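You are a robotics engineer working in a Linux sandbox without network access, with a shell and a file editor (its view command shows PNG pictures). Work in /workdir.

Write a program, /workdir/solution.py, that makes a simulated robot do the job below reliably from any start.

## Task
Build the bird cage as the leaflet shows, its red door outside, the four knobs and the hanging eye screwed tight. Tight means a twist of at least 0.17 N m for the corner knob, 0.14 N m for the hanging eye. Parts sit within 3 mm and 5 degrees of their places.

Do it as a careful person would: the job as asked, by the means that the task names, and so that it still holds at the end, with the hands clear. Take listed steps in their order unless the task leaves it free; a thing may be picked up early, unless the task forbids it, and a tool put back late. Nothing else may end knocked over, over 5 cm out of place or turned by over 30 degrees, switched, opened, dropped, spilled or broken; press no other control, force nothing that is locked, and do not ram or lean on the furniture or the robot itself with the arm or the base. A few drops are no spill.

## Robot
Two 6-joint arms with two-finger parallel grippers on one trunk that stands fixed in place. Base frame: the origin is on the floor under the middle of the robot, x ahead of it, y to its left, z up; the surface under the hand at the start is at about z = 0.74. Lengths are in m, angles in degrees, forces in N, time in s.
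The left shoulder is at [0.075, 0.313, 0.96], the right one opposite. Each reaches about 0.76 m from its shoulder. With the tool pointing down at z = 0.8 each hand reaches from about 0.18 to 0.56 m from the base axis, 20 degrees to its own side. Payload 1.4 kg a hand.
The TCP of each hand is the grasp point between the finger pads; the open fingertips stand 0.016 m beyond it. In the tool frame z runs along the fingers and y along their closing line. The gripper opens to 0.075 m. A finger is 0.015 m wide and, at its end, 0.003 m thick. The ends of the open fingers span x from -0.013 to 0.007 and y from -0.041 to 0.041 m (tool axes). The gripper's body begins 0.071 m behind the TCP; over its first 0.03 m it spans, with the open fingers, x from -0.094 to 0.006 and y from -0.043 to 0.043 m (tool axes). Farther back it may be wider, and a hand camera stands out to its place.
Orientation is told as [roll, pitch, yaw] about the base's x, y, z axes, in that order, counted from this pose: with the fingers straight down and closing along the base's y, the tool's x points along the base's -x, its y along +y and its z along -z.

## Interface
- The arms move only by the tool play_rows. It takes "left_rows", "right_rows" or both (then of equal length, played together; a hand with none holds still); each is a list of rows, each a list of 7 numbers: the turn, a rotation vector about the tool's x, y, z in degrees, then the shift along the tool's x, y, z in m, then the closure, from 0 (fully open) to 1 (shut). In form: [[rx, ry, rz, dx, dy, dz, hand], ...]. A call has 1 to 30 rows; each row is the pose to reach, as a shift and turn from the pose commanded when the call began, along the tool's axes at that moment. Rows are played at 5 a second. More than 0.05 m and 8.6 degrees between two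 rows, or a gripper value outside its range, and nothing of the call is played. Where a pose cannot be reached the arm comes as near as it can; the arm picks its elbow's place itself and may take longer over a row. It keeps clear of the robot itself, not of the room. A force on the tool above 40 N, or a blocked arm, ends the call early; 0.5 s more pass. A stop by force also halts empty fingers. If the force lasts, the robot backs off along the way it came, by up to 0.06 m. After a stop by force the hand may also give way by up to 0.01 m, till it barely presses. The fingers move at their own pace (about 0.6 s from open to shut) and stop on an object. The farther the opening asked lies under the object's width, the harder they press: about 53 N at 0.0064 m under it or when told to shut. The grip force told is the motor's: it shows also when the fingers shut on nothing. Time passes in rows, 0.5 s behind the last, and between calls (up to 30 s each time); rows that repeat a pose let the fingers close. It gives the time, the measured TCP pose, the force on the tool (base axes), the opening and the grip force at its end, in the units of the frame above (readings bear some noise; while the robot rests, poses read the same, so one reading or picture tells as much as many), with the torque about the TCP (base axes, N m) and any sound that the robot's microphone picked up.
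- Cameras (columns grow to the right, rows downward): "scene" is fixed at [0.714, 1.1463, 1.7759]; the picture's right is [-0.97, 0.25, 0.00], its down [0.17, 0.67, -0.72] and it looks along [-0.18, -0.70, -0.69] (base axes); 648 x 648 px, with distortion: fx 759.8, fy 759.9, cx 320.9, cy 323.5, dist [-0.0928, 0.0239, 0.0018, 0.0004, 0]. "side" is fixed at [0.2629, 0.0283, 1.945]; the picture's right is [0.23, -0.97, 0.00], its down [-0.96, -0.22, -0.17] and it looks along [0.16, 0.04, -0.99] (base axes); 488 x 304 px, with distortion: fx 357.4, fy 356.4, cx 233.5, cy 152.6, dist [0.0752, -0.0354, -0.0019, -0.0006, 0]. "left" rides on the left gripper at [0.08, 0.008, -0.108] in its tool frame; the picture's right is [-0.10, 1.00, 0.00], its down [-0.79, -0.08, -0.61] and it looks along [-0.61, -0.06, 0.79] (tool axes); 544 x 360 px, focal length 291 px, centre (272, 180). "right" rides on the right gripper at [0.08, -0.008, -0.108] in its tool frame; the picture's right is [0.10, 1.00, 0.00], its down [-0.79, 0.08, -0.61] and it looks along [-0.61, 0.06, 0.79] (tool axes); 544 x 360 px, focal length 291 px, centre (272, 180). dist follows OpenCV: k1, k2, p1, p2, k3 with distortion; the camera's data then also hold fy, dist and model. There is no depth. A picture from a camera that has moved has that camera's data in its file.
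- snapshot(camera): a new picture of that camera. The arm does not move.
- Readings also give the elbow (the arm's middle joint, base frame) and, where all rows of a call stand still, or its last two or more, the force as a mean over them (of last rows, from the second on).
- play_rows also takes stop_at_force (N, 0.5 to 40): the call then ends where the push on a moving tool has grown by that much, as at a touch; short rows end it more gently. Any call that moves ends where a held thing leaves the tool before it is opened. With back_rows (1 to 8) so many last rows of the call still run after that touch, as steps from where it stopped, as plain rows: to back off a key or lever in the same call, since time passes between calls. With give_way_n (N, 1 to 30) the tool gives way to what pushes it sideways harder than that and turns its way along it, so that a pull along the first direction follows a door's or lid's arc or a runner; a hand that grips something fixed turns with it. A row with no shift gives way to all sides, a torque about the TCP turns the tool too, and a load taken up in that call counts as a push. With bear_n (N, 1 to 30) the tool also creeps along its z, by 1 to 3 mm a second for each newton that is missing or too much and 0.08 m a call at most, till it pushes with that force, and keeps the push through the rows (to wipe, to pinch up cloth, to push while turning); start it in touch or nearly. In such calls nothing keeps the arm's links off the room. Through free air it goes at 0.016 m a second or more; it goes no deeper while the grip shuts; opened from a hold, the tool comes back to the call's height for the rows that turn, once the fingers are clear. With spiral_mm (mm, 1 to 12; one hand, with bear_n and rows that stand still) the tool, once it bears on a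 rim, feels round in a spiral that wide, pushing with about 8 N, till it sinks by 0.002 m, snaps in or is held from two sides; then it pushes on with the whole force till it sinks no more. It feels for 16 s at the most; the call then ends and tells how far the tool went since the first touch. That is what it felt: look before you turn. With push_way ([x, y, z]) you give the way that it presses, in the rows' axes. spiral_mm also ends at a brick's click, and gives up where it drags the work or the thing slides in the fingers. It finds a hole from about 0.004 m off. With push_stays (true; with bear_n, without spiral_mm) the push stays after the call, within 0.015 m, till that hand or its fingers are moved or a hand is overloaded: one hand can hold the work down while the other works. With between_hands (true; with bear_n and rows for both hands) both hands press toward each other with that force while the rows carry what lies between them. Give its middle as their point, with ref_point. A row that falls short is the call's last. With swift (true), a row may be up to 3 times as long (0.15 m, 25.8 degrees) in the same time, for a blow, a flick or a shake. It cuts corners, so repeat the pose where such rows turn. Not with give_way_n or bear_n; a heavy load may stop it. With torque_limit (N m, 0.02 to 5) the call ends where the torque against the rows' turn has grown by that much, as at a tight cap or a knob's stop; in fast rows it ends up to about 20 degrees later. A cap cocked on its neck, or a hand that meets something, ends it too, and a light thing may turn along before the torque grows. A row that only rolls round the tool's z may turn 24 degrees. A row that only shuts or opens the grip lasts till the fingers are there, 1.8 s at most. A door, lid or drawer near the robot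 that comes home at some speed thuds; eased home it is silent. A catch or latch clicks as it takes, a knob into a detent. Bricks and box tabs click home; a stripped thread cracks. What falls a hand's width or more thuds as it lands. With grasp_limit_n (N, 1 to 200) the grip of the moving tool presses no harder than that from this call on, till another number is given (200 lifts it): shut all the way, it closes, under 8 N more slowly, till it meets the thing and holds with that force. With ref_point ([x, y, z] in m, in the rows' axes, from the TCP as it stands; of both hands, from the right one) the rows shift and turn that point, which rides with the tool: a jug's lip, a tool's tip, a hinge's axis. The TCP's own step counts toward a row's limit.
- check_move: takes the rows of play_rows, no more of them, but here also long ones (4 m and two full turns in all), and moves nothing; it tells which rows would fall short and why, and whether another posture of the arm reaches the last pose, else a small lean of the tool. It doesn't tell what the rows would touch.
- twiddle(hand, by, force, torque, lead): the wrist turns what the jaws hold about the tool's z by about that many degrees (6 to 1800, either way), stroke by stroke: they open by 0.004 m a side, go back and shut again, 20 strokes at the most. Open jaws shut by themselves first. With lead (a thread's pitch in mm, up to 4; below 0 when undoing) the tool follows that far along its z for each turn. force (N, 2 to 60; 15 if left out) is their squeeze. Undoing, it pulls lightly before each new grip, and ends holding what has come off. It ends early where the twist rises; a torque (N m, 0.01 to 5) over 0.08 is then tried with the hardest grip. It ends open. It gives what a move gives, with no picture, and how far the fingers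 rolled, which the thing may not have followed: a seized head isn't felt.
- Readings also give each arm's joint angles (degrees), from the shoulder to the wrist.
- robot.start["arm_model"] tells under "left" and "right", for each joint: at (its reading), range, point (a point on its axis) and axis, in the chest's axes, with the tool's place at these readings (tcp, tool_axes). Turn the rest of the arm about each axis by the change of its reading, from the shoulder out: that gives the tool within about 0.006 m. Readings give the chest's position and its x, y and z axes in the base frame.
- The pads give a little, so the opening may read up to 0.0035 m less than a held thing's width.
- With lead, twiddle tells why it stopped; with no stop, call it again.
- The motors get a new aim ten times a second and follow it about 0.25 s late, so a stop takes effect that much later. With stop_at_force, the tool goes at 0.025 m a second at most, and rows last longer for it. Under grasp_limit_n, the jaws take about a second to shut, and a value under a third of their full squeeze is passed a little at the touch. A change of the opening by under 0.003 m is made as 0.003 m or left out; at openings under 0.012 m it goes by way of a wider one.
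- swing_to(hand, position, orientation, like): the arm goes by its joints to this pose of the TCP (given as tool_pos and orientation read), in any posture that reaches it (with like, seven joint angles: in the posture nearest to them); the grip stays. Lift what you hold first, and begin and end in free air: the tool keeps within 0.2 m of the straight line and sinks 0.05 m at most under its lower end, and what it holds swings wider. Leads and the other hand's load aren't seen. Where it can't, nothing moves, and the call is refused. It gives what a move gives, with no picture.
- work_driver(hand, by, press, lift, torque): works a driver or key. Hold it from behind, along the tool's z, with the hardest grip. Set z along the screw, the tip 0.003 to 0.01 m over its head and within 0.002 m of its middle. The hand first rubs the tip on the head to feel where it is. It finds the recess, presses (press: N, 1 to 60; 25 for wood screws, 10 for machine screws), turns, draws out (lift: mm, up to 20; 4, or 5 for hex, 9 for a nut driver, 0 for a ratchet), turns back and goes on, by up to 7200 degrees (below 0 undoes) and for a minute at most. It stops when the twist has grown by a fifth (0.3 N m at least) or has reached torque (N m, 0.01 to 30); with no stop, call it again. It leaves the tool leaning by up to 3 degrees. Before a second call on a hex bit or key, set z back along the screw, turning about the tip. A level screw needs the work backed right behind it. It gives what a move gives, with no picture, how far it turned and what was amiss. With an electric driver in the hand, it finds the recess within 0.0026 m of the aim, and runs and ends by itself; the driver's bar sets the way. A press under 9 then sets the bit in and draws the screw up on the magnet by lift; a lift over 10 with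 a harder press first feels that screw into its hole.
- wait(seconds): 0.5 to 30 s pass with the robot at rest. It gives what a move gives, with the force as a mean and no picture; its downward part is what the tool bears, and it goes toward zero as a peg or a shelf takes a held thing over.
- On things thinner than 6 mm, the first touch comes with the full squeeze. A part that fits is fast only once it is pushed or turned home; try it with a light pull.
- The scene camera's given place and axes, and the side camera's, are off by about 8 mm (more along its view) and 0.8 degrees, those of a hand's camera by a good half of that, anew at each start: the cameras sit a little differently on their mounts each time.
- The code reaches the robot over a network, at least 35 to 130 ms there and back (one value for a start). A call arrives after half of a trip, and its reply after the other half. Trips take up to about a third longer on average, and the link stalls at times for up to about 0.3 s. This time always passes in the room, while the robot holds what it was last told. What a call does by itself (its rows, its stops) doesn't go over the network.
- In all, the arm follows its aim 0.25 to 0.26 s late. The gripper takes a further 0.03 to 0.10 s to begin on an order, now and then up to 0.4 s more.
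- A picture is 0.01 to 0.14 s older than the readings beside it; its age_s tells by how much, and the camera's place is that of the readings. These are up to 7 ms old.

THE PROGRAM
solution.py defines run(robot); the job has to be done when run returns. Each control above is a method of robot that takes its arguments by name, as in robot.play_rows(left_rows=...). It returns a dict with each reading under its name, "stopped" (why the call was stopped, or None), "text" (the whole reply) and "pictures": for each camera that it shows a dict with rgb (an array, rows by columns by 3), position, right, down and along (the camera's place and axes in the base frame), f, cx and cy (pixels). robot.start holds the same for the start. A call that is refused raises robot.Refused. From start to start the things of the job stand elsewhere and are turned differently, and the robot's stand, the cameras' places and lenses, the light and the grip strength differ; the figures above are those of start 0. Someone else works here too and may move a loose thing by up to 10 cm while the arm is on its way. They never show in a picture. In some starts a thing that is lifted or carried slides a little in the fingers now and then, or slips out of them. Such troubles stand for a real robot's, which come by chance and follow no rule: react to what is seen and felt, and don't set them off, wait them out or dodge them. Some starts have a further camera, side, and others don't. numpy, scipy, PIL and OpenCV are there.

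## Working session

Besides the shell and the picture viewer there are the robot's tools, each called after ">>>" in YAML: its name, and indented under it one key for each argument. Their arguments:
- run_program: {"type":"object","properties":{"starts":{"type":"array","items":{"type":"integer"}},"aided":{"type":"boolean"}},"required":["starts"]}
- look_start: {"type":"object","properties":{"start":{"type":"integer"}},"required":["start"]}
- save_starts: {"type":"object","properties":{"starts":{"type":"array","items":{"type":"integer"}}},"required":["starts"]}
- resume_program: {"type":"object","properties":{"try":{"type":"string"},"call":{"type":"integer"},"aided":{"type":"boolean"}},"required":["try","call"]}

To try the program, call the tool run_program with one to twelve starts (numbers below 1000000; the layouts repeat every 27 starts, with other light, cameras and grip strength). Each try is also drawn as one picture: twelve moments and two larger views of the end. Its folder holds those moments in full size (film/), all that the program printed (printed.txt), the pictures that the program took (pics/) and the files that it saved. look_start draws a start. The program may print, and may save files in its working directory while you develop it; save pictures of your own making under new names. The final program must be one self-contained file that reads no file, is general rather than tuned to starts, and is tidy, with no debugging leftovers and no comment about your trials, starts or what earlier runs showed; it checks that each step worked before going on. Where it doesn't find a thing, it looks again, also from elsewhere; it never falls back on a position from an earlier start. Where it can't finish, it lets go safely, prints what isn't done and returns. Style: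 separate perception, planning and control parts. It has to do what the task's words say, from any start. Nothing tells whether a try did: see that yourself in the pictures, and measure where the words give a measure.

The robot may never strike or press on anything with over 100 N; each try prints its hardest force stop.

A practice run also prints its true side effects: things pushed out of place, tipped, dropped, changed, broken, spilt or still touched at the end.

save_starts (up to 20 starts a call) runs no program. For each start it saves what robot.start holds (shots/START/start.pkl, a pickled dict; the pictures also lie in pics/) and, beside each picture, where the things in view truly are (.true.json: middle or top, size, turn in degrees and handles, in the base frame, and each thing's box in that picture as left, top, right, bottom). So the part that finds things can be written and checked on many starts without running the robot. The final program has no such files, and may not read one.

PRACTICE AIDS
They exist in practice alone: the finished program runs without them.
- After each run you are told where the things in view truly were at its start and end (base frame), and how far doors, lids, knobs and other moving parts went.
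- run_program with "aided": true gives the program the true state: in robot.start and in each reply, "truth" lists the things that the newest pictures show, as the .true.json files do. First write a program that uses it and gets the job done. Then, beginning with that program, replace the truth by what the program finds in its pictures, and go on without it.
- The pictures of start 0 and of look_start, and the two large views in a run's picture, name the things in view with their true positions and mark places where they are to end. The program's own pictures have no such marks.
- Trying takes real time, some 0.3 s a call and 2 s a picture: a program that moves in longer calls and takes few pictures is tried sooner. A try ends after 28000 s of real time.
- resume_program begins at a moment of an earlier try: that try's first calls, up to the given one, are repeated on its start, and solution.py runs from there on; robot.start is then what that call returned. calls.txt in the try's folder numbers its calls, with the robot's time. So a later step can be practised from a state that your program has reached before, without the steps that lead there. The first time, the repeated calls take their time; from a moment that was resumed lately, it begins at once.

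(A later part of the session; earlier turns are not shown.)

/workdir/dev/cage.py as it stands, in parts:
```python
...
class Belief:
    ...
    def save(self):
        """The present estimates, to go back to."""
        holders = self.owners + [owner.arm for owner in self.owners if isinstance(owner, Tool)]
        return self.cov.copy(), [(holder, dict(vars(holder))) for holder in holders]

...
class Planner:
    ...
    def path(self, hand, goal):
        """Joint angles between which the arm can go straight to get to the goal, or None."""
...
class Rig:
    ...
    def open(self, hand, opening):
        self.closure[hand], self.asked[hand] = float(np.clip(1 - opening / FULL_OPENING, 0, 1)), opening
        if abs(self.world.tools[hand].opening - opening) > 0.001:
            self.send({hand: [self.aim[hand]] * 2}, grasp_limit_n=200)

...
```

>>> run_program:
  starts: [306,307,308,309,310,311,312,313,314,315,316,317]

```text
start 306: the program ran to its end; ended at 3577 s after 1371 calls; force stops 0; side effects: none; picture: runs/057_start306/film.png
truly, at the start (base frame, m): cage base middle [0.539, 0.018, 0.838], turned -88.0 degrees; cage floor insert middle [0.421, -0.212, 0.753], turned -95.0 degrees; short cage panel middle [0.45, 0.28, 0.823], turned -90.0 degrees; short cage panel middle [0.51, 0.28, 0.823], turned -90.0 degrees; doorway cage panel middle [0.565, 0.28, 0.823], turned -90.0 degrees; long cage panel middle [0.63, 0.28, 0.823], turned -90.0 degrees; cage door middle [0.564, 0.442, 0.753], turned 41.0 degrees; corner post middle [0.38, 0.365, 0.828], turned -90.0 degrees; corner post middle [0.38, 0.308, 0.828], turned -90.0 degrees; corner post middle [0.38, 0.251, 0.828], turned -90.0 degrees; corner post middle [0.38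, 0.194, 0.828], turned -90.0 degrees; perch middle [0.43, 0.428, 0.787], turned -90.0 degrees; seed cup middle [0.489, -0.498, 0.755], turned 96.0 degrees; perch middle [0.51, 0.428, 0.787], turned -90.0 degrees; seed cup middle [0.363, -0.34, 0.755], turned -101.0 degrees; cage roof middle [0.638, -0.218, 0.771], turned 1.0 degrees
truly, at the end (base frame, m): cage base middle [0.386, 0.016, 0.838], turned -109.0 degrees; cage floor insert middle [0.385, 0.015, 0.768], turned 71.0 degrees; short cage panel middle [0.417, 0.11, 0.838], turned -19.0 degrees; short cage panel middle [0.354, -0.079, 0.838], turned 162.0 degrees; doorway cage panel middle [0.314, 0.04, 0.838], turned -108.0 degrees; long cage panel middle [0.452, -0.007, 0.838], turned -109.0 degrees; cage door middle [0.303, 0.043, 0.808], turned -108.0 degrees; corner post middle [0.352, 0.133, 0.835], turned -110.0 degrees; corner post middle [0.288, -0.057, 0.835], turned -108.0 degrees; corner post middle [0.485, 0.088, 0.835], turned 161.0 degrees; corner post middle [0.421, -0.101, 0.835], turned -18.0 degrees; perch middle [0.398, -0.018, 0.798], turned 162.0 degrees; seed cup middle [0.434, 0.063, 0.774], turned 126.0 degrees; perch middle [0.374, 0.049, 0.798], turned 161.0 degrees; seed cup middle [0.337, -0.032, 0.774], turned -70.0 degrees; cage roof middle [0.386, 0.015, 0.946], turned 71.0 degrees
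The cage is built; its knobs and its eye are tight.

start 307: the program ran to its end; ended at 3735 s after 1438 calls; force stops 0; side effects: none; picture: runs/057_start307/film.png
truly, at the start (base frame, m): cage base middle [0.657, -0.047, 0.838], turned 81.0 degrees; cage floor insert middle [0.521, -0.306, 0.753], turned -95.0 degrees; short cage panel middle [0.5, 0.23, 0.823], turned -90.0 degrees; short cage panel middle [0.56, 0.23, 0.823], turned -90.0 degrees; doorway cage panel middle [0.615, 0.23, 0.823], turned -90.0 degrees; long cage panel middle [0.68, 0.23, 0.823], turned -90.0 degrees; cage door middle [0.401, 0.381, 0.748], turned -116.0 degrees; corner post middle [0.43, 0.315, 0.828], turned -90.0 degrees; corner post middle [0.43, 0.258, 0.828], turned -90.0 degrees; corner post middle [0.43, 0.201, 0.828], turned -90.0 degrees; corner post middle [0.43, 0.144, 0.828], turned -90.0 degrees; perch middle [0.48, 0.378, 0.787], turned -90.0 degrees; seed cup middle [0.551, -0.455, 0.755], turned 103.0 degrees; perch middle [0.56, 0.378, 0.787], turned -90.0 degrees; seed cup middle [0.391, -0.497, 0.755], turned -59.0 degrees; cage roof middle [0.694, -0.359, 0.771], turned 92.0 degrees
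truly, at the end (base frame, m): cage base middle [0.395, -0.023, 0.838], turned 51.0 degrees; cage floor insert middle [0.396, -0.023, 0.768], turned -129.0 degrees; short cage panel middle [0.459, 0.056, 0.838], turned -39.0 degrees; short cage panel middle [0.333, -0.101, 0.838], turned 141.0 degrees; doorway cage panel middle [0.338, 0.025, 0.838], turned -129.0 degrees; long cage panel middle [0.45, -0.066, 0.838], turned -129.0 degrees; corner post middle [0.404, 0.099, 0.835], turned -126.0 degrees; corner post middle [0.278, -0.057, 0.835], turned -130.0 degrees; corner post middle [0.513, 0.011, 0.835], turned 140.0 degrees; perch middle [0.396, 0.012, 0.798], turned 141.0 degrees; seed cup middle [0.458, 0.004, 0.774], turned 154.0 degrees; perch middle [0.395, -0.059, 0.798], turned 141.0 degrees; seed cup middle [0.334, -0.051, 0.774], turned 75.0 degrees; cage roof middle [0.396, -0.022, 0.946], turned 51.0 degrees; corner knob middle [0.513, 0.011, 0.938], turned -69.0 degrees; corner knob middle [0.278, -0.056, 0.938], turned -156.0 degrees
The cage is built; its knobs and its eye are tight.

start 308: the program ran to its end; ended at 3557 s after 1312 calls; force stops 0; side effects: none; picture: runs/057_start308/film.png
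truly, at the start (base frame, m): cage base middle [0.56, 0.094, 0.838], turned -92.0 degrees; cage floor insert middle [0.428, -0.178, 0.753], turned -95.0 degrees; short cage panel middle [0.5, 0.38, 0.823], turned -90.0 degrees; short cage panel middle [0.56, 0.38, 0.823], turned -90.0 degrees; doorway cage panel middle [0.615, 0.38, 0.823], turned -90.0 degrees; long cage panel middle [0.68, 0.38, 0.823], turned -90.0 degrees; cage door middle [0.427, 0.61, 0.745], turned -150.0 degrees; corner post middle [0.43, 0.465, 0.828], turned -90.0 degrees; corner post middle [0.43, 0.408, 0.828], turned -90.0 degrees; corner post middle [0.43, 0.351, 0.828], turned -90.0 degrees; corner post middle [0.43, 0.294, 0.828], turned -90.0 degrees; perch middle [0.48, 0.528, 0.787], turned -90.0 degrees; seed cup middle [0.367, -0.366, 0.755], turned -41.0 degrees; perch middle [0.56, 0.528, 0.787], turned -90.0 degrees; seed cup middle [0.57, -0.387, 0.755], turned 84.0 degrees; cage roof middle [0.614, -0.178, 0.771], turned -90.0 degrees
truly, at the end (base frame, m): cage base middle [0.413, 0.003, 0.838], turned -107.0 degrees; cage floor insert middle [0.413, 0.004, 0.768], turned -107.0 degrees; short cage panel middle [0.442, 0.1, 0.838], turned 164.0 degrees; short cage panel middle [0.386, -0.093, 0.838], turned 163.0 degrees; doorway cage panel middle [0.342, 0.024, 0.838], turned -107.0 degrees; long cage panel middle [0.482, -0.016, 0.838], turned -107.0 degrees; cage door middle [0.331, 0.028, 0.808], turned -107.0 degrees; corner post middle [0.375, 0.12, 0.835], turned -104.0 degrees; corner post middle [0.318, -0.073, 0.835], turned -107.0 degrees; corner post middle [0.509, 0.079, 0.835], turned 164.0 degrees; corner post middle [0.452, -0.113, 0.835], turned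 163.0 degrees; perch middle [0.426, -0.029, 0.798], turned 163.0 degrees; perch middle [0.4, 0.037, 0.798], turned 164.0 degrees; seed cup middle [0.459, 0.053, 0.774], turned 117.0 degrees; cage roof middle [0.413, 0.004, 0.946], turned -107.0 degrees; corner knob middle [0.509, 0.079, 0.938], turned 129.0 degrees
The cage is built; its knobs and its eye are tight.

start 309: the program ran to its end; ended at 3623 s after 1330 calls; force stops 0; side effects: none; picture: runs/057_start309/film.png
truly, at the start (base frame, m): cage base middle [0.512, 0.052, 0.838], turned 167.0 degrees; cage floor insert middle [0.317, -0.303, 0.753], turned -80.0 degrees; short cage panel middle [0.4, 0.33, 0.823], turned -90.0 degrees; short cage panel middle [0.46, 0.33, 0.823], turned -90.0 degrees; doorway cage panel middle [0.515, 0.33, 0.823], turned -90.0 degrees; long cage panel middle [0.58, 0.33, 0.823], turned -90.0 degrees; cage door middle [0.379, 0.211, 0.75], turned 160.0 degrees; corner post middle [0.33, 0.415, 0.828], turned -90.0 degrees; corner post middle [0.33, 0.358, 0.828], turned -90.0 degrees; corner post middle [0.33, 0.301, 0.828], turned -90.0 degrees; corner post middle [0.33, 0.244, 0.828], turned -90.0 degrees; perch middle [0.38, 0.478, 0.787], turned -90.0 degrees; seed cup middle [0.497, -0.413, 0.755], turned 175.0 degrees; perch middle [0.46, 0.478, 0.787], turned -90.0 degrees; seed cup middle [0.443, -0.418, 0.755], turned -24.0 degrees; cage roof middle [0.542, -0.225, 0.771], turned -76.0 degrees
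truly, at the end (base frame, m): cage base middle [0.395, 0.027, 0.838], turned -113.0 degrees; cage floor insert middle [0.394, 0.027, 0.768], turned -113.0 degrees; short cage panel middle [0.434, 0.119, 0.838], turned 157.0 degrees; short cage panel middle [0.356, -0.065, 0.838], turned 157.0 degrees; doorway cage panel middle [0.325, 0.056, 0.838], turned -113.0 degrees; long cage panel middle [0.46, 0.0, 0.838], turned -113.0 degrees; cage door middle [0.315, 0.06, 0.808], turned -113.0 degrees; corner post middle [0.369, 0.146, 0.835], turned 158.0 degrees; corner post middle [0.291, -0.039, 0.835], turned -109.0 degrees; corner post middle [0.498, 0.092, 0.835], turned 157.0 degrees; corner post middle [0.421, -0.093, 0.835], turned -112.0 degrees; perch middle [0.404, -0.008, 0.798], turned 158.0 degrees; seed cup middle [0.342, -0.016, 0.774], turned -63.0 degrees; perch middle [0.385, 0.061, 0.798], turned 157.0 degrees; seed cup middle [0.446, 0.07, 0.774], turned -3.0 degrees; cage roof middle [0.395, 0.026, 0.946], turned 67.0 degrees
The cage is built; its knobs and its eye are tight.

start 310: the program ran to its end; ended at 3858 s after 1455 calls; force stops 0; side effects: none; picture: runs/057_start310/film.png
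truly, at the start (base frame, m): cage base middle [0.576, 0.048, 0.838], turned -92.0 degrees; cage floor insert middle [0.443, -0.193, 0.753], turned -81.0 degrees; short cage panel middle [0.5, 0.33, 0.823], turned -90.0 degrees; short cage panel middle [0.56, 0.33, 0.823], turned -90.0 degrees; doorway cage panel middle [0.615, 0.33, 0.823], turned -90.0 degrees; long cage panel middle [0.68, 0.33, 0.823], turned -90.0 degrees; cage door middle [0.525, 0.193, 0.758], turned -163.0 degrees; corner post middle [0.43, 0.415, 0.828], turned -90.0 degrees; corner post middle [0.43, 0.358, 0.828], turned -90.0 degrees; corner post middle [0.43, 0.301, 0.828], turned -90.0 degrees; corner post middle [0.43, 0.244, 0.828], turned -90.0 degrees; perch middle [0.48, 0.478, 0.787], turned -90.0 degrees; seed cup middle [0.556, -0.438, 0.755], turned 147.0 degrees; perch middle [0.56, 0.478, 0.787], turned -90.0 degrees; seed cup middle [0.676, -0.463, 0.755], turned 117.0 degrees; cage roof middle [0.682, -0.205, 0.771], turned -177.0 degrees
truly, at the end (base frame, m): cage base middle [0.412, -0.002, 0.838], turned -110.0 degrees; cage floor insert middle [0.411, -0.002, 0.768], turned 70.0 degrees; short cage panel middle [0.445, 0.093, 0.838], turned 160.0 degrees; short cage panel middle [0.379, -0.096, 0.838], turned 160.0 degrees; doorway cage panel middle [0.342, 0.024, 0.838], turned -110.0 degrees; long cage panel middle [0.478, -0.025, 0.838], turned -109.0 degrees; cage door middle [0.331, 0.028, 0.808], turned -110.0 degrees; corner post middle [0.38, 0.116, 0.835], turned -107.0 degrees; corner post middle [0.511, 0.069, 0.835], turned 160.0 degrees; corner post middle [0.444, -0.12, 0.835], turned -110.0 degrees; perch middle [0.422, -0.036, 0.798], turned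 160.0 degrees; seed cup middle [0.46, 0.044, 0.774], turned 179.0 degrees; perch middle [0.4, 0.032, 0.798], turned 161.0 degrees; seed cup middle [0.362, -0.048, 0.774], turned 136.0 degrees; cage roof middle [0.412, -0.003, 0.946], turned -110.0 degrees; corner knob middle [0.312, -0.072, 0.938], turned -34.0 degrees
The cage is built; its knobs and its eye are tight.

start 311: the program ran to its end; ended at 3751 s after 1397 calls; force stops 0; side effects: none; picture: runs/057_start311/film.png
truly, at the start (base frame, m): cage base middle [0.481, 0.085, 0.838], turned -93.0 degrees; cage floor insert middle [0.313, -0.249, 0.753], turned 82.0 degrees; short cage panel middle [0.4, 0.33, 0.823], turned -90.0 degrees; short cage panel middle [0.46, 0.33, 0.823], turned -90.0 degrees; doorway cage panel middle [0.515, 0.33, 0.823], turned -90.0 degrees; long cage panel middle [0.58, 0.33, 0.823], turned -90.0 degrees; cage door middle [0.71, 0.305, 0.745], turned -162.0 degrees; corner post middle [0.33, 0.415, 0.828], turned -90.0 degrees; corner post middle [0.33, 0.358, 0.828], turned -90.0 degrees; corner post middle [0.33, 0.301, 0.828], turned -90.0 degrees; corner post middle [0.33, 0.244, 0.828], turned -90.0 degrees; perch middle [0.38, 0.478, 0.787], turned -90.0 degrees; seed cup middle [0.474, -0.427, 0.755], turned 35.0 degrees; perch middle [0.46, 0.478, 0.787], turned -90.0 degrees; seed cup middle [0.277, -0.427, 0.755], turned 137.0 degrees; cage roof middle [0.551, -0.21, 0.771], turned 121.0 degrees
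truly, at the end (base frame, m): cage base middle [0.385, 0.015, 0.838], turned -117.0 degrees; cage floor insert middle [0.384, 0.014, 0.768], turned 64.0 degrees; short cage panel middle [0.429, 0.104, 0.838], turned 153.0 degrees; short cage panel middle [0.34, -0.075, 0.838], turned 154.0 degrees; doorway cage panel middle [0.318, 0.048, 0.838], turned -117.0 degrees; long cage panel middle [0.447, -0.017, 0.838], turned -116.0 degrees; cage door middle [0.307, 0.053, 0.808], turned -117.0 degrees; corner post middle [0.367, 0.136, 0.835], turned -117.0 degrees; corner post middle [0.277, -0.044, 0.835], turned -117.0 degrees; corner post middle [0.492, 0.073, 0.835], turned 153.0 degrees; corner post middle [0.403, -0.107, 0.835], turned -116.0 degrees; perch middle [0.392, -0.021, 0.798], turned 153.0 degrees; seed cup middle [0.438, 0.054, 0.774], turned 60.0 degrees; perch middle [0.377, 0.049, 0.798], turned 153.0 degrees; seed cup middle [0.33, -0.026, 0.774], turned 58.0 degrees; cage roof middle [0.385, 0.015, 0.946], turned -116.0 degrees
The cage is built; its knobs and its eye are tight.

start 312: the program ran to its end; ended at 3548 s after 1325 calls; force stops 0; side effects: none; picture: runs/057_start312/film.png
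truly, at the start (base frame, m): cage base middle [0.523, 0.155, 0.838], turned 13.0 degrees; cage floor insert middle [0.378, -0.158, 0.753], turned 5.0 degrees; short cage panel middle [0.45, 0.43, 0.823], turned -90.0 degrees; short cage panel middle [0.51, 0.43, 0.823], turned -90.0 degrees; doorway cage panel middle [0.565, 0.43, 0.823], turned -90.0 degrees; long cage panel middle [0.63, 0.43, 0.823], turned -90.0 degrees; cage door middle [0.737, 0.459, 0.745], turned 150.0 degrees; corner post middle [0.38, 0.515, 0.828], turned -90.0 degrees; corner post middle [0.38, 0.458, 0.828], turned -90.0 degrees; corner post middle [0.38, 0.401, 0.828], turned -90.0 degrees; corner post middle [0.38, 0.344, 0.828], turned -90.0 degrees; perch middle [0.43, 0.578, 0.787], turned -90.0 degrees; seed cup middle [0.383, -0.278, 0.755], turned -125.0 degrees; perch middle [0.51, 0.578, 0.787], turned -90.0 degrees; seed cup middle [0.361, -0.026, 0.755], turned -81.0 degrees; cage roof middle [0.644, -0.183, 0.771], turned 21.0 degrees
truly, at the end (base frame, m): cage base middle [0.387, -0.009, 0.838], turned 63.0 degrees; cage floor insert middle [0.387, -0.01, 0.768], turned 63.0 degrees; short cage panel middle [0.433, 0.079, 0.838], turned 153.0 degrees; short cage panel middle [0.342, -0.099, 0.838], turned 153.0 degrees; doorway cage panel middle [0.32, 0.024, 0.838], turned -117.0 degrees; long cage panel middle [0.451, -0.041, 0.838], turned -117.0 degrees; cage door middle [0.31, 0.029, 0.808], turned -117.0 degrees; corner post middle [0.371, 0.112, 0.835], turned -117.0 degrees; corner post middle [0.279, -0.067, 0.835], turned 153.0 degrees; corner post middle [0.495, 0.048, 0.835], turned 157.0 degrees; corner post middle [0.404, -0.131, 0.835], turned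 153.0 degrees; perch middle [0.394, -0.045, 0.798], turned 153.0 degrees; seed cup middle [0.441, 0.03, 0.774], turned -143.0 degrees; perch middle [0.38, 0.025, 0.798], turned 153.0 degrees; seed cup middle [0.332, -0.049, 0.774], turned 116.0 degrees; cage roof middle [0.388, -0.01, 0.946], turned 63.0 degrees
The cage is built; its knobs and its eye are tight.

start 313: the program ran to its end; ended at 3504 s after 1341 calls; force stops 0; side effects: none; picture: runs/057_start313/film.png
truly, at the start (base frame, m): cage base middle [0.649, -0.037, 0.838], turned 110.0 degrees; cage floor insert middle [0.433, -0.284, 0.753], turned -87.0 degrees; short cage panel middle [0.5, 0.23, 0.823], turned -90.0 degrees; short cage panel middle [0.56, 0.23, 0.823], turned -90.0 degrees; doorway cage panel middle [0.615, 0.23, 0.823], turned -90.0 degrees; long cage panel middle [0.68, 0.23, 0.823], turned -90.0 degrees; cage door middle [0.444, 0.404, 0.75], turned -11.0 degrees; corner post middle [0.43, 0.315, 0.828], turned -90.0 degrees; corner post middle [0.43, 0.258, 0.828], turned -90.0 degrees; corner post middle [0.43, 0.201, 0.828], turned -90.0 degrees; corner post middle [0.43, 0.144, 0.828], turned -90.0 degrees; perch middle [0.48, 0.378, 0.787], turned -90.0 degrees; seed cup middle [0.455, -0.435, 0.755], turned -22.0 degrees; perch middle [0.56, 0.378, 0.787], turned -90.0 degrees; seed cup middle [0.631, -0.553, 0.755], turned 34.0 degrees; cage roof middle [0.649, -0.331, 0.771], turned -76.0 degrees
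truly, at the end (base frame, m): cage base middle [0.416, -0.035, 0.838], turned 68.0 degrees; cage floor insert middle [0.417, -0.035, 0.768], turned -112.0 degrees; short cage panel middle [0.454, 0.058, 0.838], turned -22.0 degrees; short cage panel middle [0.379, -0.127, 0.838], turned 157.0 degrees; doorway cage panel middle [0.347, -0.005, 0.838], turned -112.0 degrees; long cage panel middle [0.481, -0.061, 0.838], turned -112.0 degrees; cage door middle [0.337, 0.0, 0.808], turned -112.0 degrees; corner post middle [0.389, 0.085, 0.835], turned -112.0 degrees; corner post middle [0.313, -0.1, 0.835], turned -112.0 degrees; corner post middle [0.519, 0.031, 0.835], turned -113.0 degrees; corner post middle [0.443, -0.154, 0.835], turned -23.0 degrees; perch middle [0.407, -0.001, 0.798], turned 158.0 degrees; seed cup middle [0.468, 0.009, 0.774], turned 39.0 degrees; perch middle [0.426, -0.069, 0.798], turned 158.0 degrees; seed cup middle [0.365, -0.078, 0.774], turned 17.0 degrees; cage roof middle [0.417, -0.034, 0.946], turned -112.0 degrees
The cage is built; its knobs and its eye are tight.

start 314: the program ran to its end; ended at 3332 s after 1281 calls; force stops 0; side effects: none; picture: runs/057_start314/film.png
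truly, at the start (base frame, m): cage base middle [0.506, 0.02, 0.838], turned -97.0 degrees; cage floor insert middle [0.403, -0.224, 0.753], turned -85.0 degrees; short cage panel middle [0.45, 0.28, 0.823], turned -90.0 degrees; short cage panel middle [0.51, 0.28, 0.823], turned -90.0 degrees; doorway cage panel middle [0.565, 0.28, 0.823], turned -90.0 degrees; long cage panel middle [0.63, 0.28, 0.823], turned -90.0 degrees; cage door middle [0.336, 0.381, 0.748], turned -98.0 degrees; corner post middle [0.38, 0.365, 0.828], turned -90.0 degrees; corner post middle [0.38, 0.308, 0.828], turned -90.0 degrees; corner post middle [0.38, 0.251, 0.828], turned -90.0 degrees; corner post middle [0.38, 0.194, 0.828], turned -90.0 degrees; perch middle [0.43, 0.428, 0.787], turned -90.0 degrees; seed cup middle [0.615, -0.497, 0.755], turned -2.0 degrees; perch middle [0.51, 0.428, 0.787], turned -90.0 degrees; seed cup middle [0.357, -0.477, 0.755], turned 154.0 degrees; cage roof middle [0.59, -0.281, 0.771], turned -98.0 degrees
truly, at the end (base frame, m): cage base middle [0.395, 0.005, 0.838], turned -111.0 degrees; cage floor insert middle [0.395, 0.006, 0.768], turned -111.0 degrees; short cage panel middle [0.431, 0.098, 0.838], turned -22.0 degrees; short cage panel middle [0.359, -0.088, 0.838], turned 158.0 degrees; doorway cage panel middle [0.325, 0.032, 0.838], turned -112.0 degrees; long cage panel middle [0.461, -0.021, 0.838], turned -112.0 degrees; cage door middle [0.315, 0.037, 0.808], turned -112.0 degrees; corner post middle [0.367, 0.124, 0.835], turned -112.0 degrees; corner post middle [0.293, -0.063, 0.835], turned -111.0 degrees; corner post middle [0.497, 0.072, 0.835], turned -112.0 degrees; corner post middle [0.424, -0.114, 0.835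], turned -111.0 degrees; perch middle [0.405, -0.029, 0.798], turned 158.0 degrees; seed cup middle [0.345, -0.039, 0.774], turned 115.0 degrees; perch middle [0.384, 0.04, 0.798], turned 158.0 degrees; seed cup middle [0.446, 0.05, 0.774], turned -128.0 degrees; cage roof middle [0.395, 0.005, 0.946], turned -112.0 degrees
The cage is built; its knobs and its eye are tight.

start 315: the program ran to its end; ended at 3381 s after 1255 calls; force stops 0; side effects: none; picture: runs/057_start315/film.png
truly, at the start (base frame, m): cage base middle [0.508, 0.024, 0.838], turned -94.0 degrees; cage floor insert middle [0.365, -0.255, 0.753], turned -91.0 degrees; short cage panel middle [0.45, 0.28, 0.823], turned -90.0 degrees; short cage panel middle [0.51, 0.28, 0.823], turned -90.0 degrees; doorway cage panel middle [0.565, 0.28, 0.823], turned -90.0 degrees; long cage panel middle [0.63, 0.28, 0.823], turned -90.0 degrees; cage door middle [0.659, 0.463, 0.75], turned -22.0 degrees; corner post middle [0.38, 0.365, 0.828], turned -90.0 degrees; corner post middle [0.38, 0.308, 0.828], turned -90.0 degrees; corner post middle [0.38, 0.251, 0.828], turned -90.0 degrees; corner post middle [0.38, 0.194, 0.828], turned -90.0 degrees; perch middle [0.43, 0.428, 0.787], turned -90.0 degrees; seed cup middle [0.39, -0.5, 0.755], turned 81.0 degrees; perch middle [0.51, 0.428, 0.787], turned -90.0 degrees; seed cup middle [0.379, -0.416, 0.755], turned -96.0 degrees; cage roof middle [0.598, -0.293, 0.771], turned -80.0 degrees
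truly, at the end (base frame, m): cage base middle [0.403, 0.004, 0.838], turned -109.0 degrees; cage floor insert middle [0.403, 0.005, 0.768], turned -109.0 degrees; short cage panel middle [0.435, 0.099, 0.838], turned -19.0 degrees; short cage panel middle [0.371, -0.091, 0.838], turned 162.0 degrees; doorway cage panel middle [0.332, 0.028, 0.838], turned -108.0 degrees; long cage panel middle [0.47, -0.018, 0.838], turned -109.0 degrees; cage door middle [0.321, 0.032, 0.808], turned -108.0 degrees; corner post middle [0.368, 0.122, 0.835], turned -109.0 degrees; corner post middle [0.305, -0.069, 0.835], turned -108.0 degrees; corner post middle [0.502, 0.077, 0.835], turned -108.0 degrees; corner post middle [0.438, -0.113, 0.835], turned -109.0 degrees; perch middle [0.414, -0.029, 0.798], turned 161.0 degrees; perch middle [0.391, 0.039, 0.798], turned -19.0 degrees; seed cup middle [0.451, 0.052, 0.774], turned -69.0 degrees; cage roof middle [0.403, 0.004, 0.946], turned -109.0 degrees; corner knob middle [0.368, 0.121, 0.938], turned 179.0 degrees
The cage is built; its knobs and its eye are tight.

start 316: the program ran to its end; ended at 3490 s after 1287 calls; force stops 0; side effects: none; picture: runs/057_start316/film.png
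truly, at the start (base frame, m): cage base middle [0.501, 0.031, 0.838], turned -85.0 degrees; cage floor insert middle [0.401, -0.181, 0.753], turned 6.0 degrees; short cage panel middle [0.45, 0.28, 0.823], turned -90.0 degrees; short cage panel middle [0.51, 0.28, 0.823], turned -90.0 degrees; doorway cage panel middle [0.565, 0.28, 0.823], turned -90.0 degrees; long cage panel middle [0.63, 0.28, 0.823], turned -90.0 degrees; cage door middle [0.54, 0.529, 0.745], turned -147.0 degrees; corner post middle [0.38, 0.365, 0.828], turned -90.0 degrees; corner post middle [0.38, 0.308, 0.828], turned -90.0 degrees; corner post middle [0.38, 0.251, 0.828], turned -90.0 degrees; corner post middle [0.38, 0.194, 0.828], turned -90.0 degrees; perch middle [0.43, 0.428, 0.787], turned -90.0 degrees; seed cup middle [0.662, -0.458, 0.755], turned 175.0 degrees; perch middle [0.51, 0.428, 0.787], turned -90.0 degrees; seed cup middle [0.361, -0.369, 0.755], turned 169.0 degrees; cage roof middle [0.608, -0.287, 0.771], turned -88.0 degrees
truly, at the end (base frame, m): cage base middle [0.411, 0.017, 0.838], turned -132.0 degrees; cage floor insert middle [0.411, 0.017, 0.768], turned 48.0 degrees; short cage panel middle [0.478, 0.092, 0.838], turned -42.0 degrees; short cage panel middle [0.345, -0.057, 0.838], turned 139.0 degrees; doorway cage panel middle [0.355, 0.066, 0.838], turned -132.0 degrees; long cage panel middle [0.464, -0.03, 0.838], turned -132.0 degrees; cage door middle [0.347, 0.074, 0.808], turned -132.0 degrees; corner post middle [0.427, 0.139, 0.835], turned -132.0 degrees; corner post middle [0.292, -0.011, 0.835], turned -132.0 degrees; corner post middle [0.531, 0.045, 0.835], turned -132.0 degrees; corner post middle [0.397, -0.104, 0.835],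 turned -132.0 degrees; perch middle [0.409, -0.019, 0.798], turned 139.0 degrees; seed cup middle [0.474, 0.041, 0.774], turned 178.0 degrees; perch middle [0.414, 0.052, 0.798], turned 138.0 degrees; seed cup middle [0.348, -0.007, 0.774], turned -55.0 degrees; cage roof middle [0.412, 0.018, 0.946], turned -132.0 degrees
The cage is built; its knobs and its eye are tight.

start 317: the program ran to its end; ended at 3740 s after 1482 calls; force stops 0; side effects: none; picture: runs/057_start317/film.png
truly, at the start (base frame, m): cage base middle [0.47, 0.065, 0.838], turned -90.0 degrees; cage floor insert middle [0.318, -0.207, 0.753], turned -87.0 degrees; short cage panel middle [0.4, 0.33, 0.823], turned -90.0 degrees; short cage panel middle [0.46, 0.33, 0.823], turned -90.0 degrees; doorway cage panel middle [0.515, 0.33, 0.823], turned -90.0 degrees; long cage panel middle [0.58, 0.33, 0.823], turned -90.0 degrees; cage door middle [0.488, 0.579, 0.745], turned -169.0 degrees; corner post middle [0.33, 0.415, 0.828], turned -90.0 degrees; corner post middle [0.33, 0.358, 0.828], turned -90.0 degrees; corner post middle [0.33, 0.301, 0.828], turned -90.0 degrees; corner post middle [0.33, 0.244, 0.828], turned -90.0 degrees; perch middle [0.38, 0.478, 0.787], turned -90.0 degrees; seed cup middle [0.298, 0.005, 0.755], turned 37.0 degrees; perch middle [0.46, 0.478, 0.787], turned -90.0 degrees; seed cup middle [0.623, -0.427, 0.755], turned -36.0 degrees; cage roof middle [0.558, -0.169, 0.771], turned -176.0 degrees
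truly, at the end (base frame, m): cage base middle [0.398, 0.003, 0.838], turned -109.0 degrees; cage floor insert middle [0.397, 0.003, 0.768], turned -109.0 degrees; short cage panel middle [0.432, 0.098, 0.838], turned 161.0 degrees; short cage panel middle [0.365, -0.092, 0.838], turned 161.0 degrees; doorway cage panel middle [0.327, 0.027, 0.838], turned -109.0 degrees; long cage panel middle [0.465, -0.02, 0.838], turned -109.0 degrees; cage door middle [0.317, 0.031, 0.808], turned -109.0 degrees; corner post middle [0.365, 0.121, 0.835], turned 161.0 degrees; corner post middle [0.299, -0.069, 0.835], turned -109.0 degrees; corner post middle [0.498, 0.074, 0.835], turned 161.0 degrees; corner post middle [0.431, -0.115, 0.835], turned -109.0 degrees; perch middle [0.409, -0.031, 0.798], turned 161.0 degrees; seed cup middle [0.348, -0.043, 0.774], turned -117.0 degrees; perch middle [0.386, 0.036, 0.798], turned 160.0 degrees; seed cup middle [0.447, 0.049, 0.774], turned -5.0 degrees; cage roof middle [0.398, 0.004, 0.946], turned -109.0 degrees
The cage is built; its knobs and its eye are tight.
```

```bash
cd /workdir; cp solution.py tmp/solution_057.py; ls runs/057_start307 runs/057_start307/film; cat runs/057_start307/printed.txt | tail; ls runs/057_start307/pics | tail -8; ls dev | head -80
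```

```text
runs/057_start307:
calls.txt
film
film.png
pics
printed.txt
solution.py

runs/057_start307/film:
00_0s.png
01_93s.png
02_241s.png
03_478s.png
04_910s.png
05_1259s.png
06_1906s.png
07_2617s.png
08_3024s.png
09_3204s.png
10_3669s.png
11_3735s.png
The cage is built; its knobs and its eye are tight.
975_left.json
975_left.png
983_left.json
983_left.png
990_left.json
990_left.png
997_left.json
997_left.png
L
S
__pycache__
am1.py
am2.py
am3.py
am4.py
att.py
ba.py
bot.py
build.sh
built.py
cage.py
cal.py
cal2.py
cal3.py
cal4.py
col.py
e.py
e1.py
e2.py
e3.py
e4.py
e5.py
e6.py
e7.py
ed.py
env.py
explib.py
fake.py
fd.py
fd2.py
final.py
fing.py
fing2.py
fr.py
fr2.py
harness.py
kin0.py
kit0.py
knobs.py
lay.py
lib2.py
meet.py
mont.py
ov.py
resurvey.py
retr.py
routes.py
slides.py
smoke.py
st.py
t.py
t1.py
t2.py
t3.py
t4.py
t5.py
t6.py
t7.py
t8.py
t_rail.py
t_rock.py
tmp_find.py
top.py
tv.py
vs.py
why.py
x1.py
x10.py
x2.py
x3.py
x4.py
x5.py
x6.py
x7.py
x8.py
x9.py
xdoor.py
xfull.py
```

View /workdir/runs/057_start307/film.png

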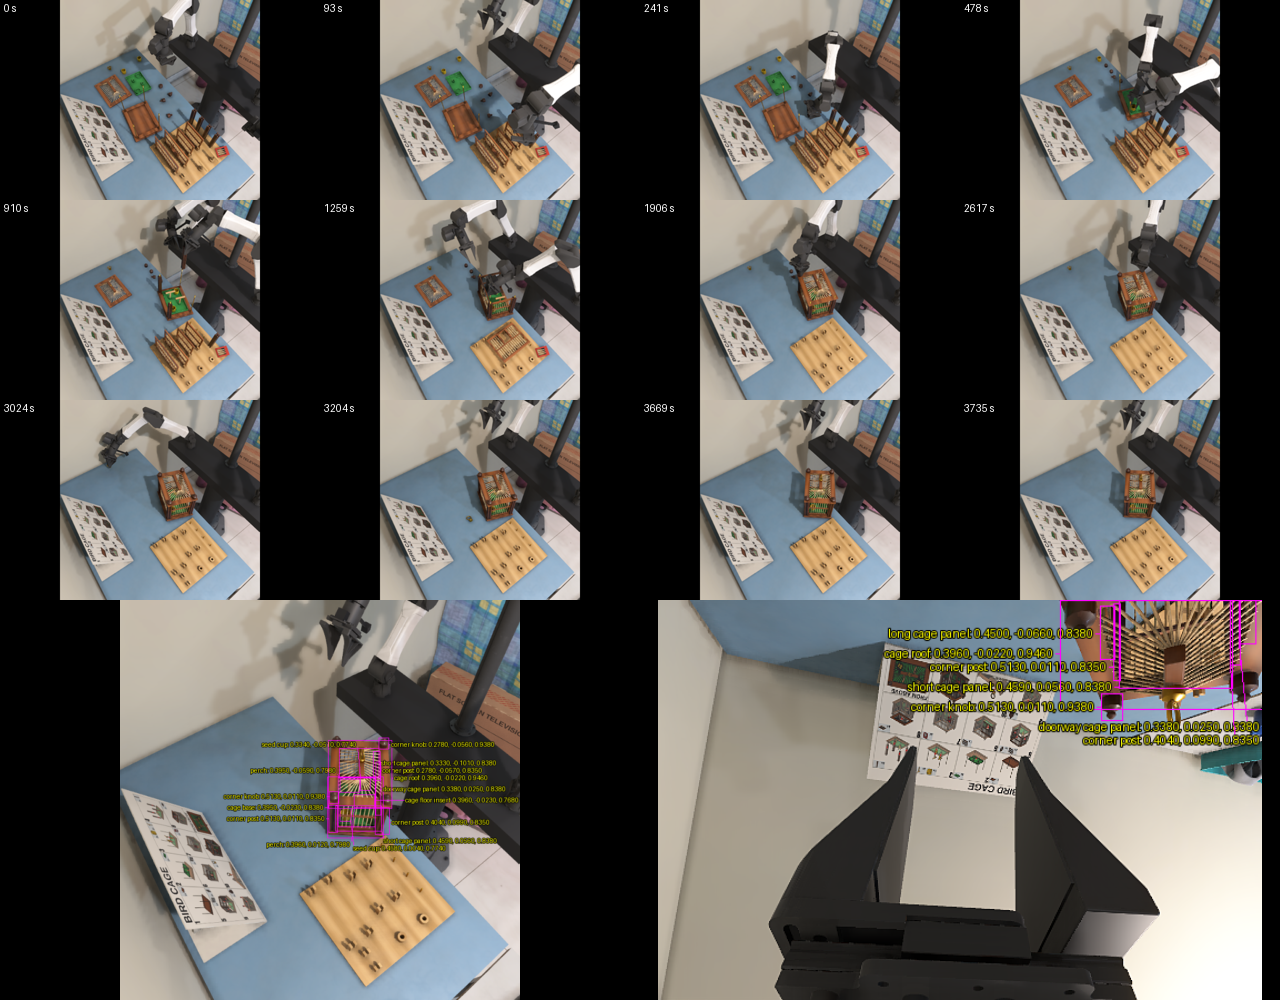

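```bash
cd /workdir; python - <<'E'
import glob,os,re
from PIL import Image
for s in (307,):
    fs=sorted(glob.glob(f'runs/057_start{s}/pics/*.png'),key=lambda f:int(re.match(r'(\d+)',os.path.basename(f)).group(1)))
    print([os.path.basename(f) for f in fs[-40:]])
    fs=[f for f in fs if 'left' in f or 'right' in f][-12:]
    W=Image.new('RGB',(544*3,360*4))
    for i,f in enumerate(fs):
        W.paste(Image.open(f).convert('RGB'),(544*(i%3),360*(i//3)))
    W.save('tmp/m307.png')
E
grep -n "def inspect\|def finish\|def check" src/*.py
```

```text
['1396_left.png', '1397_right.png', '1403_right.png', '1405_right.png', '1409_right.png', '1412_right.png', '1415_right.png', '1418_right.png', '1421_right.png', '1424_right.png', '1428_right.png', '1431_right.png', '1434_right.png', '1437_right.png', '1440_right.png', '1443_right.png', '1446_right.png', '1449_right.png', '1452_right.png', '1455_right.png', '1459_right.png', '1461_right.png', '1463_right.png', '1465_right.png', '1467_right.png', '1469_right.png', '1472_scene.png', '1473_scene.png', '1474_side.png', '1477_left.png', '1479_left.png', '1486_scene.png', '1488_right.png', '1490_right.png', '1496_right.png', '1498_right.png', '1500_right.png', '1505_right.png', '1506_left.png', '1507_right.png']
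src/j_job.py:308:    def check_hold(self, thing):
```

View /workdir/tmp/m307.png

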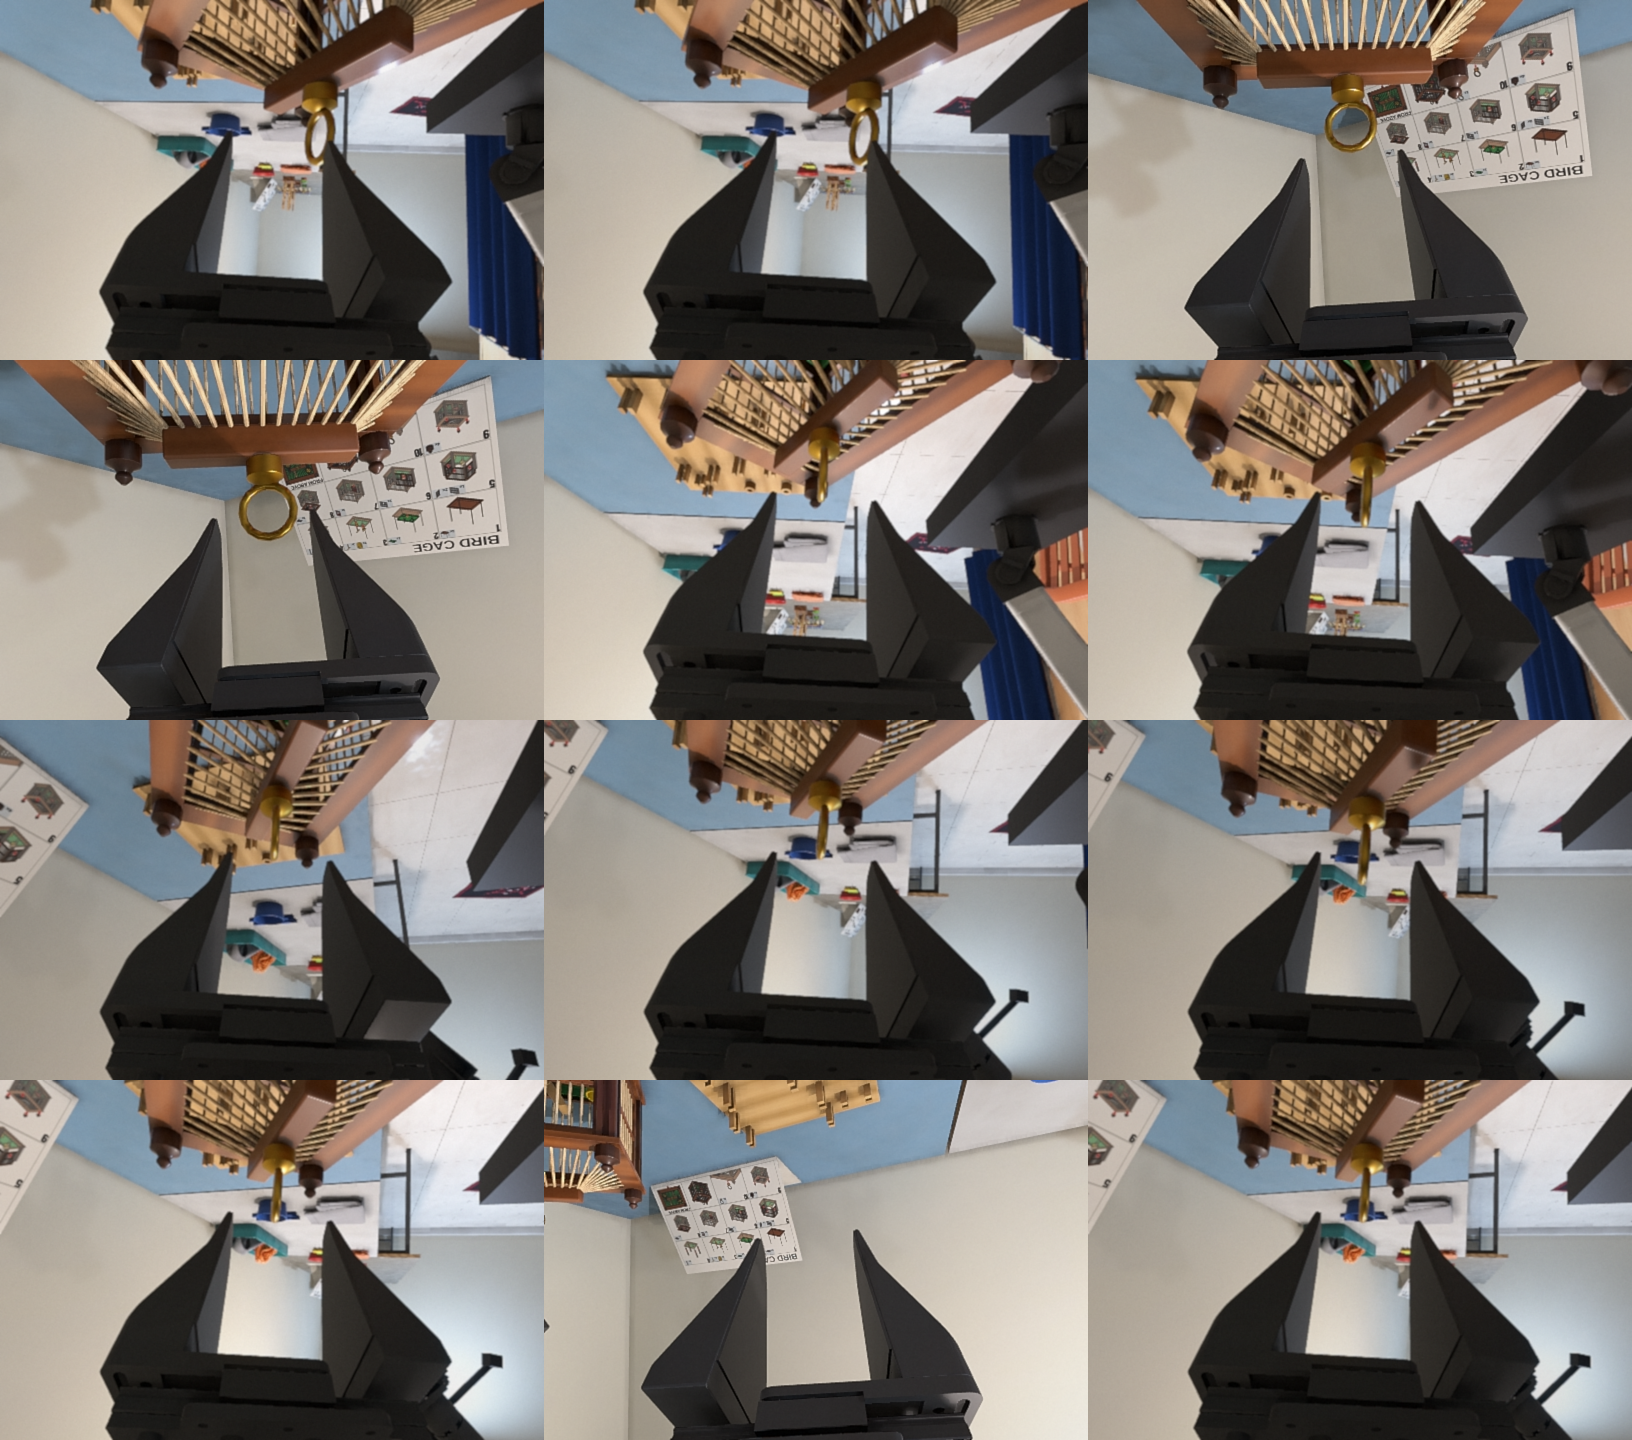

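```bash
cd /workdir; python - <<'E'
import glob,os,re,numpy as np
from PIL import Image
s=307
fs=sorted(glob.glob(f'runs/057_start{s}/pics/*.png'),key=lambda f:int(re.match(r'(\d+)',os.path.basename(f)).group(1)))
out=[]
for f in fs:
    if 'scene' in f or 'side' in f: continue
    a=np.asarray(Image.open(f).convert('RGB')).astype(float)
    m=(a[...,0]>2.6*a[...,1])&(a[...,0]>2.4*a[...,2])&(a[...,0]>90)&(abs(a[...,1]-a[...,2])<14)
    if m.sum()>500: out.append((f,m.sum()))
print([(os.path.basename(f),int(n)) for f,n in out[-30:]])
fs=[f for f,_ in out[-6:]]
W=Image.new('RGB',(544*3,360*2))
for i,f in enumerate(fs):
    W.paste(Image.open(f).convert('RGB'),(544*(i%3),360*(i//3)))
W.save('tmp/m307b.png')
E
cat > tmp/ends057.txt <<'E'
306 base .386 .016 -109|insert .385 .015 .768 71|short .417 .11 .838 -19|short .354 -.079 .838 162|doorway .314 .04 .838 -108|long .452 -.007 .838 -109|door .303 .043 .808 -108|post .352 .133 .835 -110|post .288 -.057 .835 -108|post .485 .088 .835 161|post .421 -.101 .835 -18|perch .398 -.018 .798 162|cup .434 .063 .774 0|perch .374 .049 .798 161|cup .337 -.032 .774 0|roof .386 .015 .946 71
307 base .395 -.023 51|insert .396 -.023 .768 -129|short .459 .056 .838 -39|short .333 -.101 .838 141|doorway .338 .025 .838 -129|long .45 -.066 .838 -129|post .404 .099 .835 -126|post .278 -.057 .835 -130|post .513 .011 .835 140|perch .396 .012 .798 141|cup .458 .004 .774 0|perch .395 -.059 .798 141|cup .334 -.051 .774 0|roof .396 -.022 .946 51
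308 base .413 .003 -107|insert .413 .004 .768 -107|short .442 .1 .838 164|short .386 -.093 .838 163|doorway .342 .024 .838 -107|long .482 -.016 .838 -107|door .331 .028 .808 -107|post .375 .12 .835 -104|post .318 -.073 .835 -107|post .509 .079 .835 164|post .452 -.113 .835 163|perch .426 -.029 .798 163|perch .4 .037 .798 164|cup .459 .053 .774 0|roof .413 .004 .946 -107
309 base .395 .027 -113|insert .394 .027 .768 -113|short .434 .119 .838 157|short .356 -.065 .838 157|doorway .325 .056 .838 -113|long .46 0 .838 -113|door .315 .06 .808 -113|post .369 .146 .835 158|post .291 -.039 .835 -109|post .498 .092 .835 157|post .421 -.093 .835 -112|perch .404 -.008 .798 158|cup .342 -.016 .774 0|perch .385 .061 .798 157|cup .446 .07 .774 0|roof .395 .026 .946 67
310 base .412 -.002 -110|insert .411 -.002 .768 70|short .445 .093 .838 160|short .379 -.096 .838 160|doorway .342 .024 .838 -110|long .478 -.025 .838 -109|door .331 .028 .808 -110|post .38 .116 .835 -107|post .511 .069 .835 160|post .444 -.12 .835 -110|perch .422 -.036 .798 160|cup .46 .044 .774 0|perch .4 .032 .798 161|cup .362 -.048 .774 0|roof .412 -.003 .946 -110
311 base .385 .015 -117|insert .384 .014 .768 64|short .429 .104 .838 153|short .34 -.075 .838 154|doorway .318 .048 .838 -117|long .447 -.017 .838 -116|door .307 .053 .808 -117|post .367 .136 .835 -117|post .277 -.044 .835 -117|post .492 .073 .835 153|post .403 -.107 .835 -116|perch .392 -.021 .798 153|cup .438 .054 .774 0|perch .377 .049 .798 153|cup .33 -.026 .774 0|roof .385 .015 .946 -116
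312 base .387 -.009 63|insert .387 -.01 .768 63|short .433 .079 .838 153|short .342 -.099 .838 153|doorway .32 .024 .838 -117|long .451 -.041 .838 -117|door .31 .029 .808 -117|post .371 .112 .835 -117|post .279 -.067 .835 153|post .495 .048 .835 157|post .404 -.131 .835 153|perch .394 -.045 .798 153|cup .441 .03 .774 0|perch .38 .025 .798 153|cup .332 -.049 .774 0|roof .388 -.01 .946 63
313 base .416 -.035 68|insert .417 -.035 .768 -112|short .454 .058 .838 -22|short .379 -.127 .838 157|doorway .347 -.005 .838 -112|long .481 -.061 .838 -112|door .337 0 .808 -112|post .389 .085 .835 -112|post .313 -.1 .835 -112|post .519 .031 .835 -113|post .443 -.154 .835 -23|perch .407 -.001 .798 158|cup .468 .009 .774 0|perch .426 -.069 .798 158|cup .365 -.078 .774 0|roof .417 -.034 .946 -112
314 base .395 .005 -111|insert .395 .006 .768 -111|short .431 .098 .838 -22|short .359 -.088 .838 158|doorway .325 .032 .838 -112|long .461 -.021 .838 -112|door .315 .037 .808 -112|post .367 .124 .835 -112|post .293 -.063 .835 -111|post .497 .072 .835 -112|post .424 -.114 .835 -111|perch .405 -.029 .798 158|cup .345 -.039 .774 0|perch .384 .04 .798 158|cup .446 .05 .774 0|roof .395 .005 .946 -112
315 base .403 .004 -109|insert .403 .005 .768 -109|short .435 .099 .838 -19|short .371 -.091 .838 162|doorway .332 .028 .838 -108|long .47 -.018 .838 -109|door .321 .032 .808 -108|post .368 .122 .835 -109|post .305 -.069 .835 -108|post .502 .077 .835 -108|post .438 -.113 .835 -109|perch .414 -.029 .798 161|perch .391 .039 .798 -19|cup .451 .052 .774 0|roof .403 .004 .946 -109
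316 base .411 .017 -132|insert .411 .017 .768 48|short .478 .092 .838 -42|short .345 -.057 .838 139|doorway .355 .066 .838 -132|long .464 -.03 .838 -132|door .347 .074 .808 -132|post .427 .139 .835 -132|post .292 -.011 .835 -132|post .531 .045 .835 -132|post .397 -.104 .835 -132|perch .409 -.019 .798 139|cup .474 .041 .774 0|perch .414 .052 .798 138|cup .348 -.007 .774 0|roof .412 .018 .946 -132
317 base .398 .003 -109|insert .397 .003 .768 -109|short .432 .098 .838 161|short .365 -.092 .838 161|doorway .327 .027 .838 -109|long .465 -.02 .838 -109|door .317 .031 .808 -109|post .365 .121 .835 161|post .299 -.069 .835 -109|post .498 .074 .835 161|post .431 -.115 .835 -109|perch .409 -.031 .798 161|cup .348 -.043 .774 0|perch .386 .036 .798 160|cup .447 .049 .774 0|roof .398 .004 .946 -109
E
python - <<'E'
import numpy as np, collections
allp=collections.defaultdict(list)
for line in open('/workdir/tmp/ends057.txt'):
    s,rest=line.split(' ',1); items=[i.split() for i in rest.strip().split('|')]
    bx,by,ba=map(float,items[0][1:]); c,sn=np.cos(np.radians(ba)),np.sin(np.radians(ba))
    for it in items[1:]:
        x,y,z,a=map(float,it[1:]); dx,dy=x-bx,y-by
        u,v=c*dx+sn*dy,-sn*dx+c*dy
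        allp[it[0]].append((s,abs(u)*1e3,abs(v)*1e3,z*1e3,((a-ba+45)%90-45) if it[0]!='cup' else 0))
for k,v in allp.items():
    A=np.array([r[1:] for r in v]); med=np.median(A[:,:3],0)
    d=np.linalg.norm(A[:,:3]-med,axis=1)
    print(k,len(v),'median',med.round(1),'max dev mm',d.max().round(1),v[d.argmax()][0],'max yaw',abs(A[:,3]).max(),v[abs(A[:,3]).argmax()][0])
E
for s in 306 307 308 309 310 311 312 313 314 315 316 317; do echo -n "$s: "; grep -ciE "thud|crack|left the tool|leaves the tool" runs/057_start$s/calls.txt; done; head -5 runs/057_start306/calls.txt
```

```text
[('000_left.png', 529), ('014_left.png', 770), ('032_left.png', 776), ('041_left.png', 1130), ('723_left.png', 2120), ('725_left.png', 1256), ('729_left.png', 1736), ('749_right.png', 1602), ('751_left.png', 989), ('767_right.png', 622), ('831_left.png', 759), ('834_left.png', 581), ('837_left.png', 648), ('840_left.png', 545), ('844_left.png', 539)]
insert 12 median [8.00e-01 5.00e-01 7.68e+02] max dev mm 0.9 316 max yaw 1.0 311
short 24 median [1.001e+02 7.000e-01 8.380e+02] max dev mm 1.7 307 max yaw 1.0 306
doorway 12 median [7.00e-01 7.48e+01 8.38e+02] max dev mm 1.3 313 max yaw 1.0 306
long 12 median [5.00e-01 7.04e+01 8.38e+02] max dev mm 1.8 308 max yaw 1.0 310
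door 11 median [  0.9  86.4 808. ] max dev mm 2.0 313 max yaw 1.0 306
post 46 median [100.4  70.2 835. ] max dev mm 1.8 313 max yaw 4.0 309
perch 24 median [ 28.1  22.1 798. ] max dev mm 1.5 311 max yaw 1.0 306
cup 22 median [ 60.1  30.8 774. ] max dev mm 1.8 308 max yaw 0.0 306
roof 12 median [9.00e-01 3.00e-01 9.46e+02] max dev mm 1.2 312 max yaw 1.0 311
306: 0
307: 0
308: 0
309: 0
310: 0
311: 0
312: 0
313: 0
314: 0
315: 0
316: 0
317: 0
1 0.8 s swing_to
2 1.6 s swing_to
3 6.4 s play_rows
4 10.0 s play_rows
5 10.1 s snapshot
```

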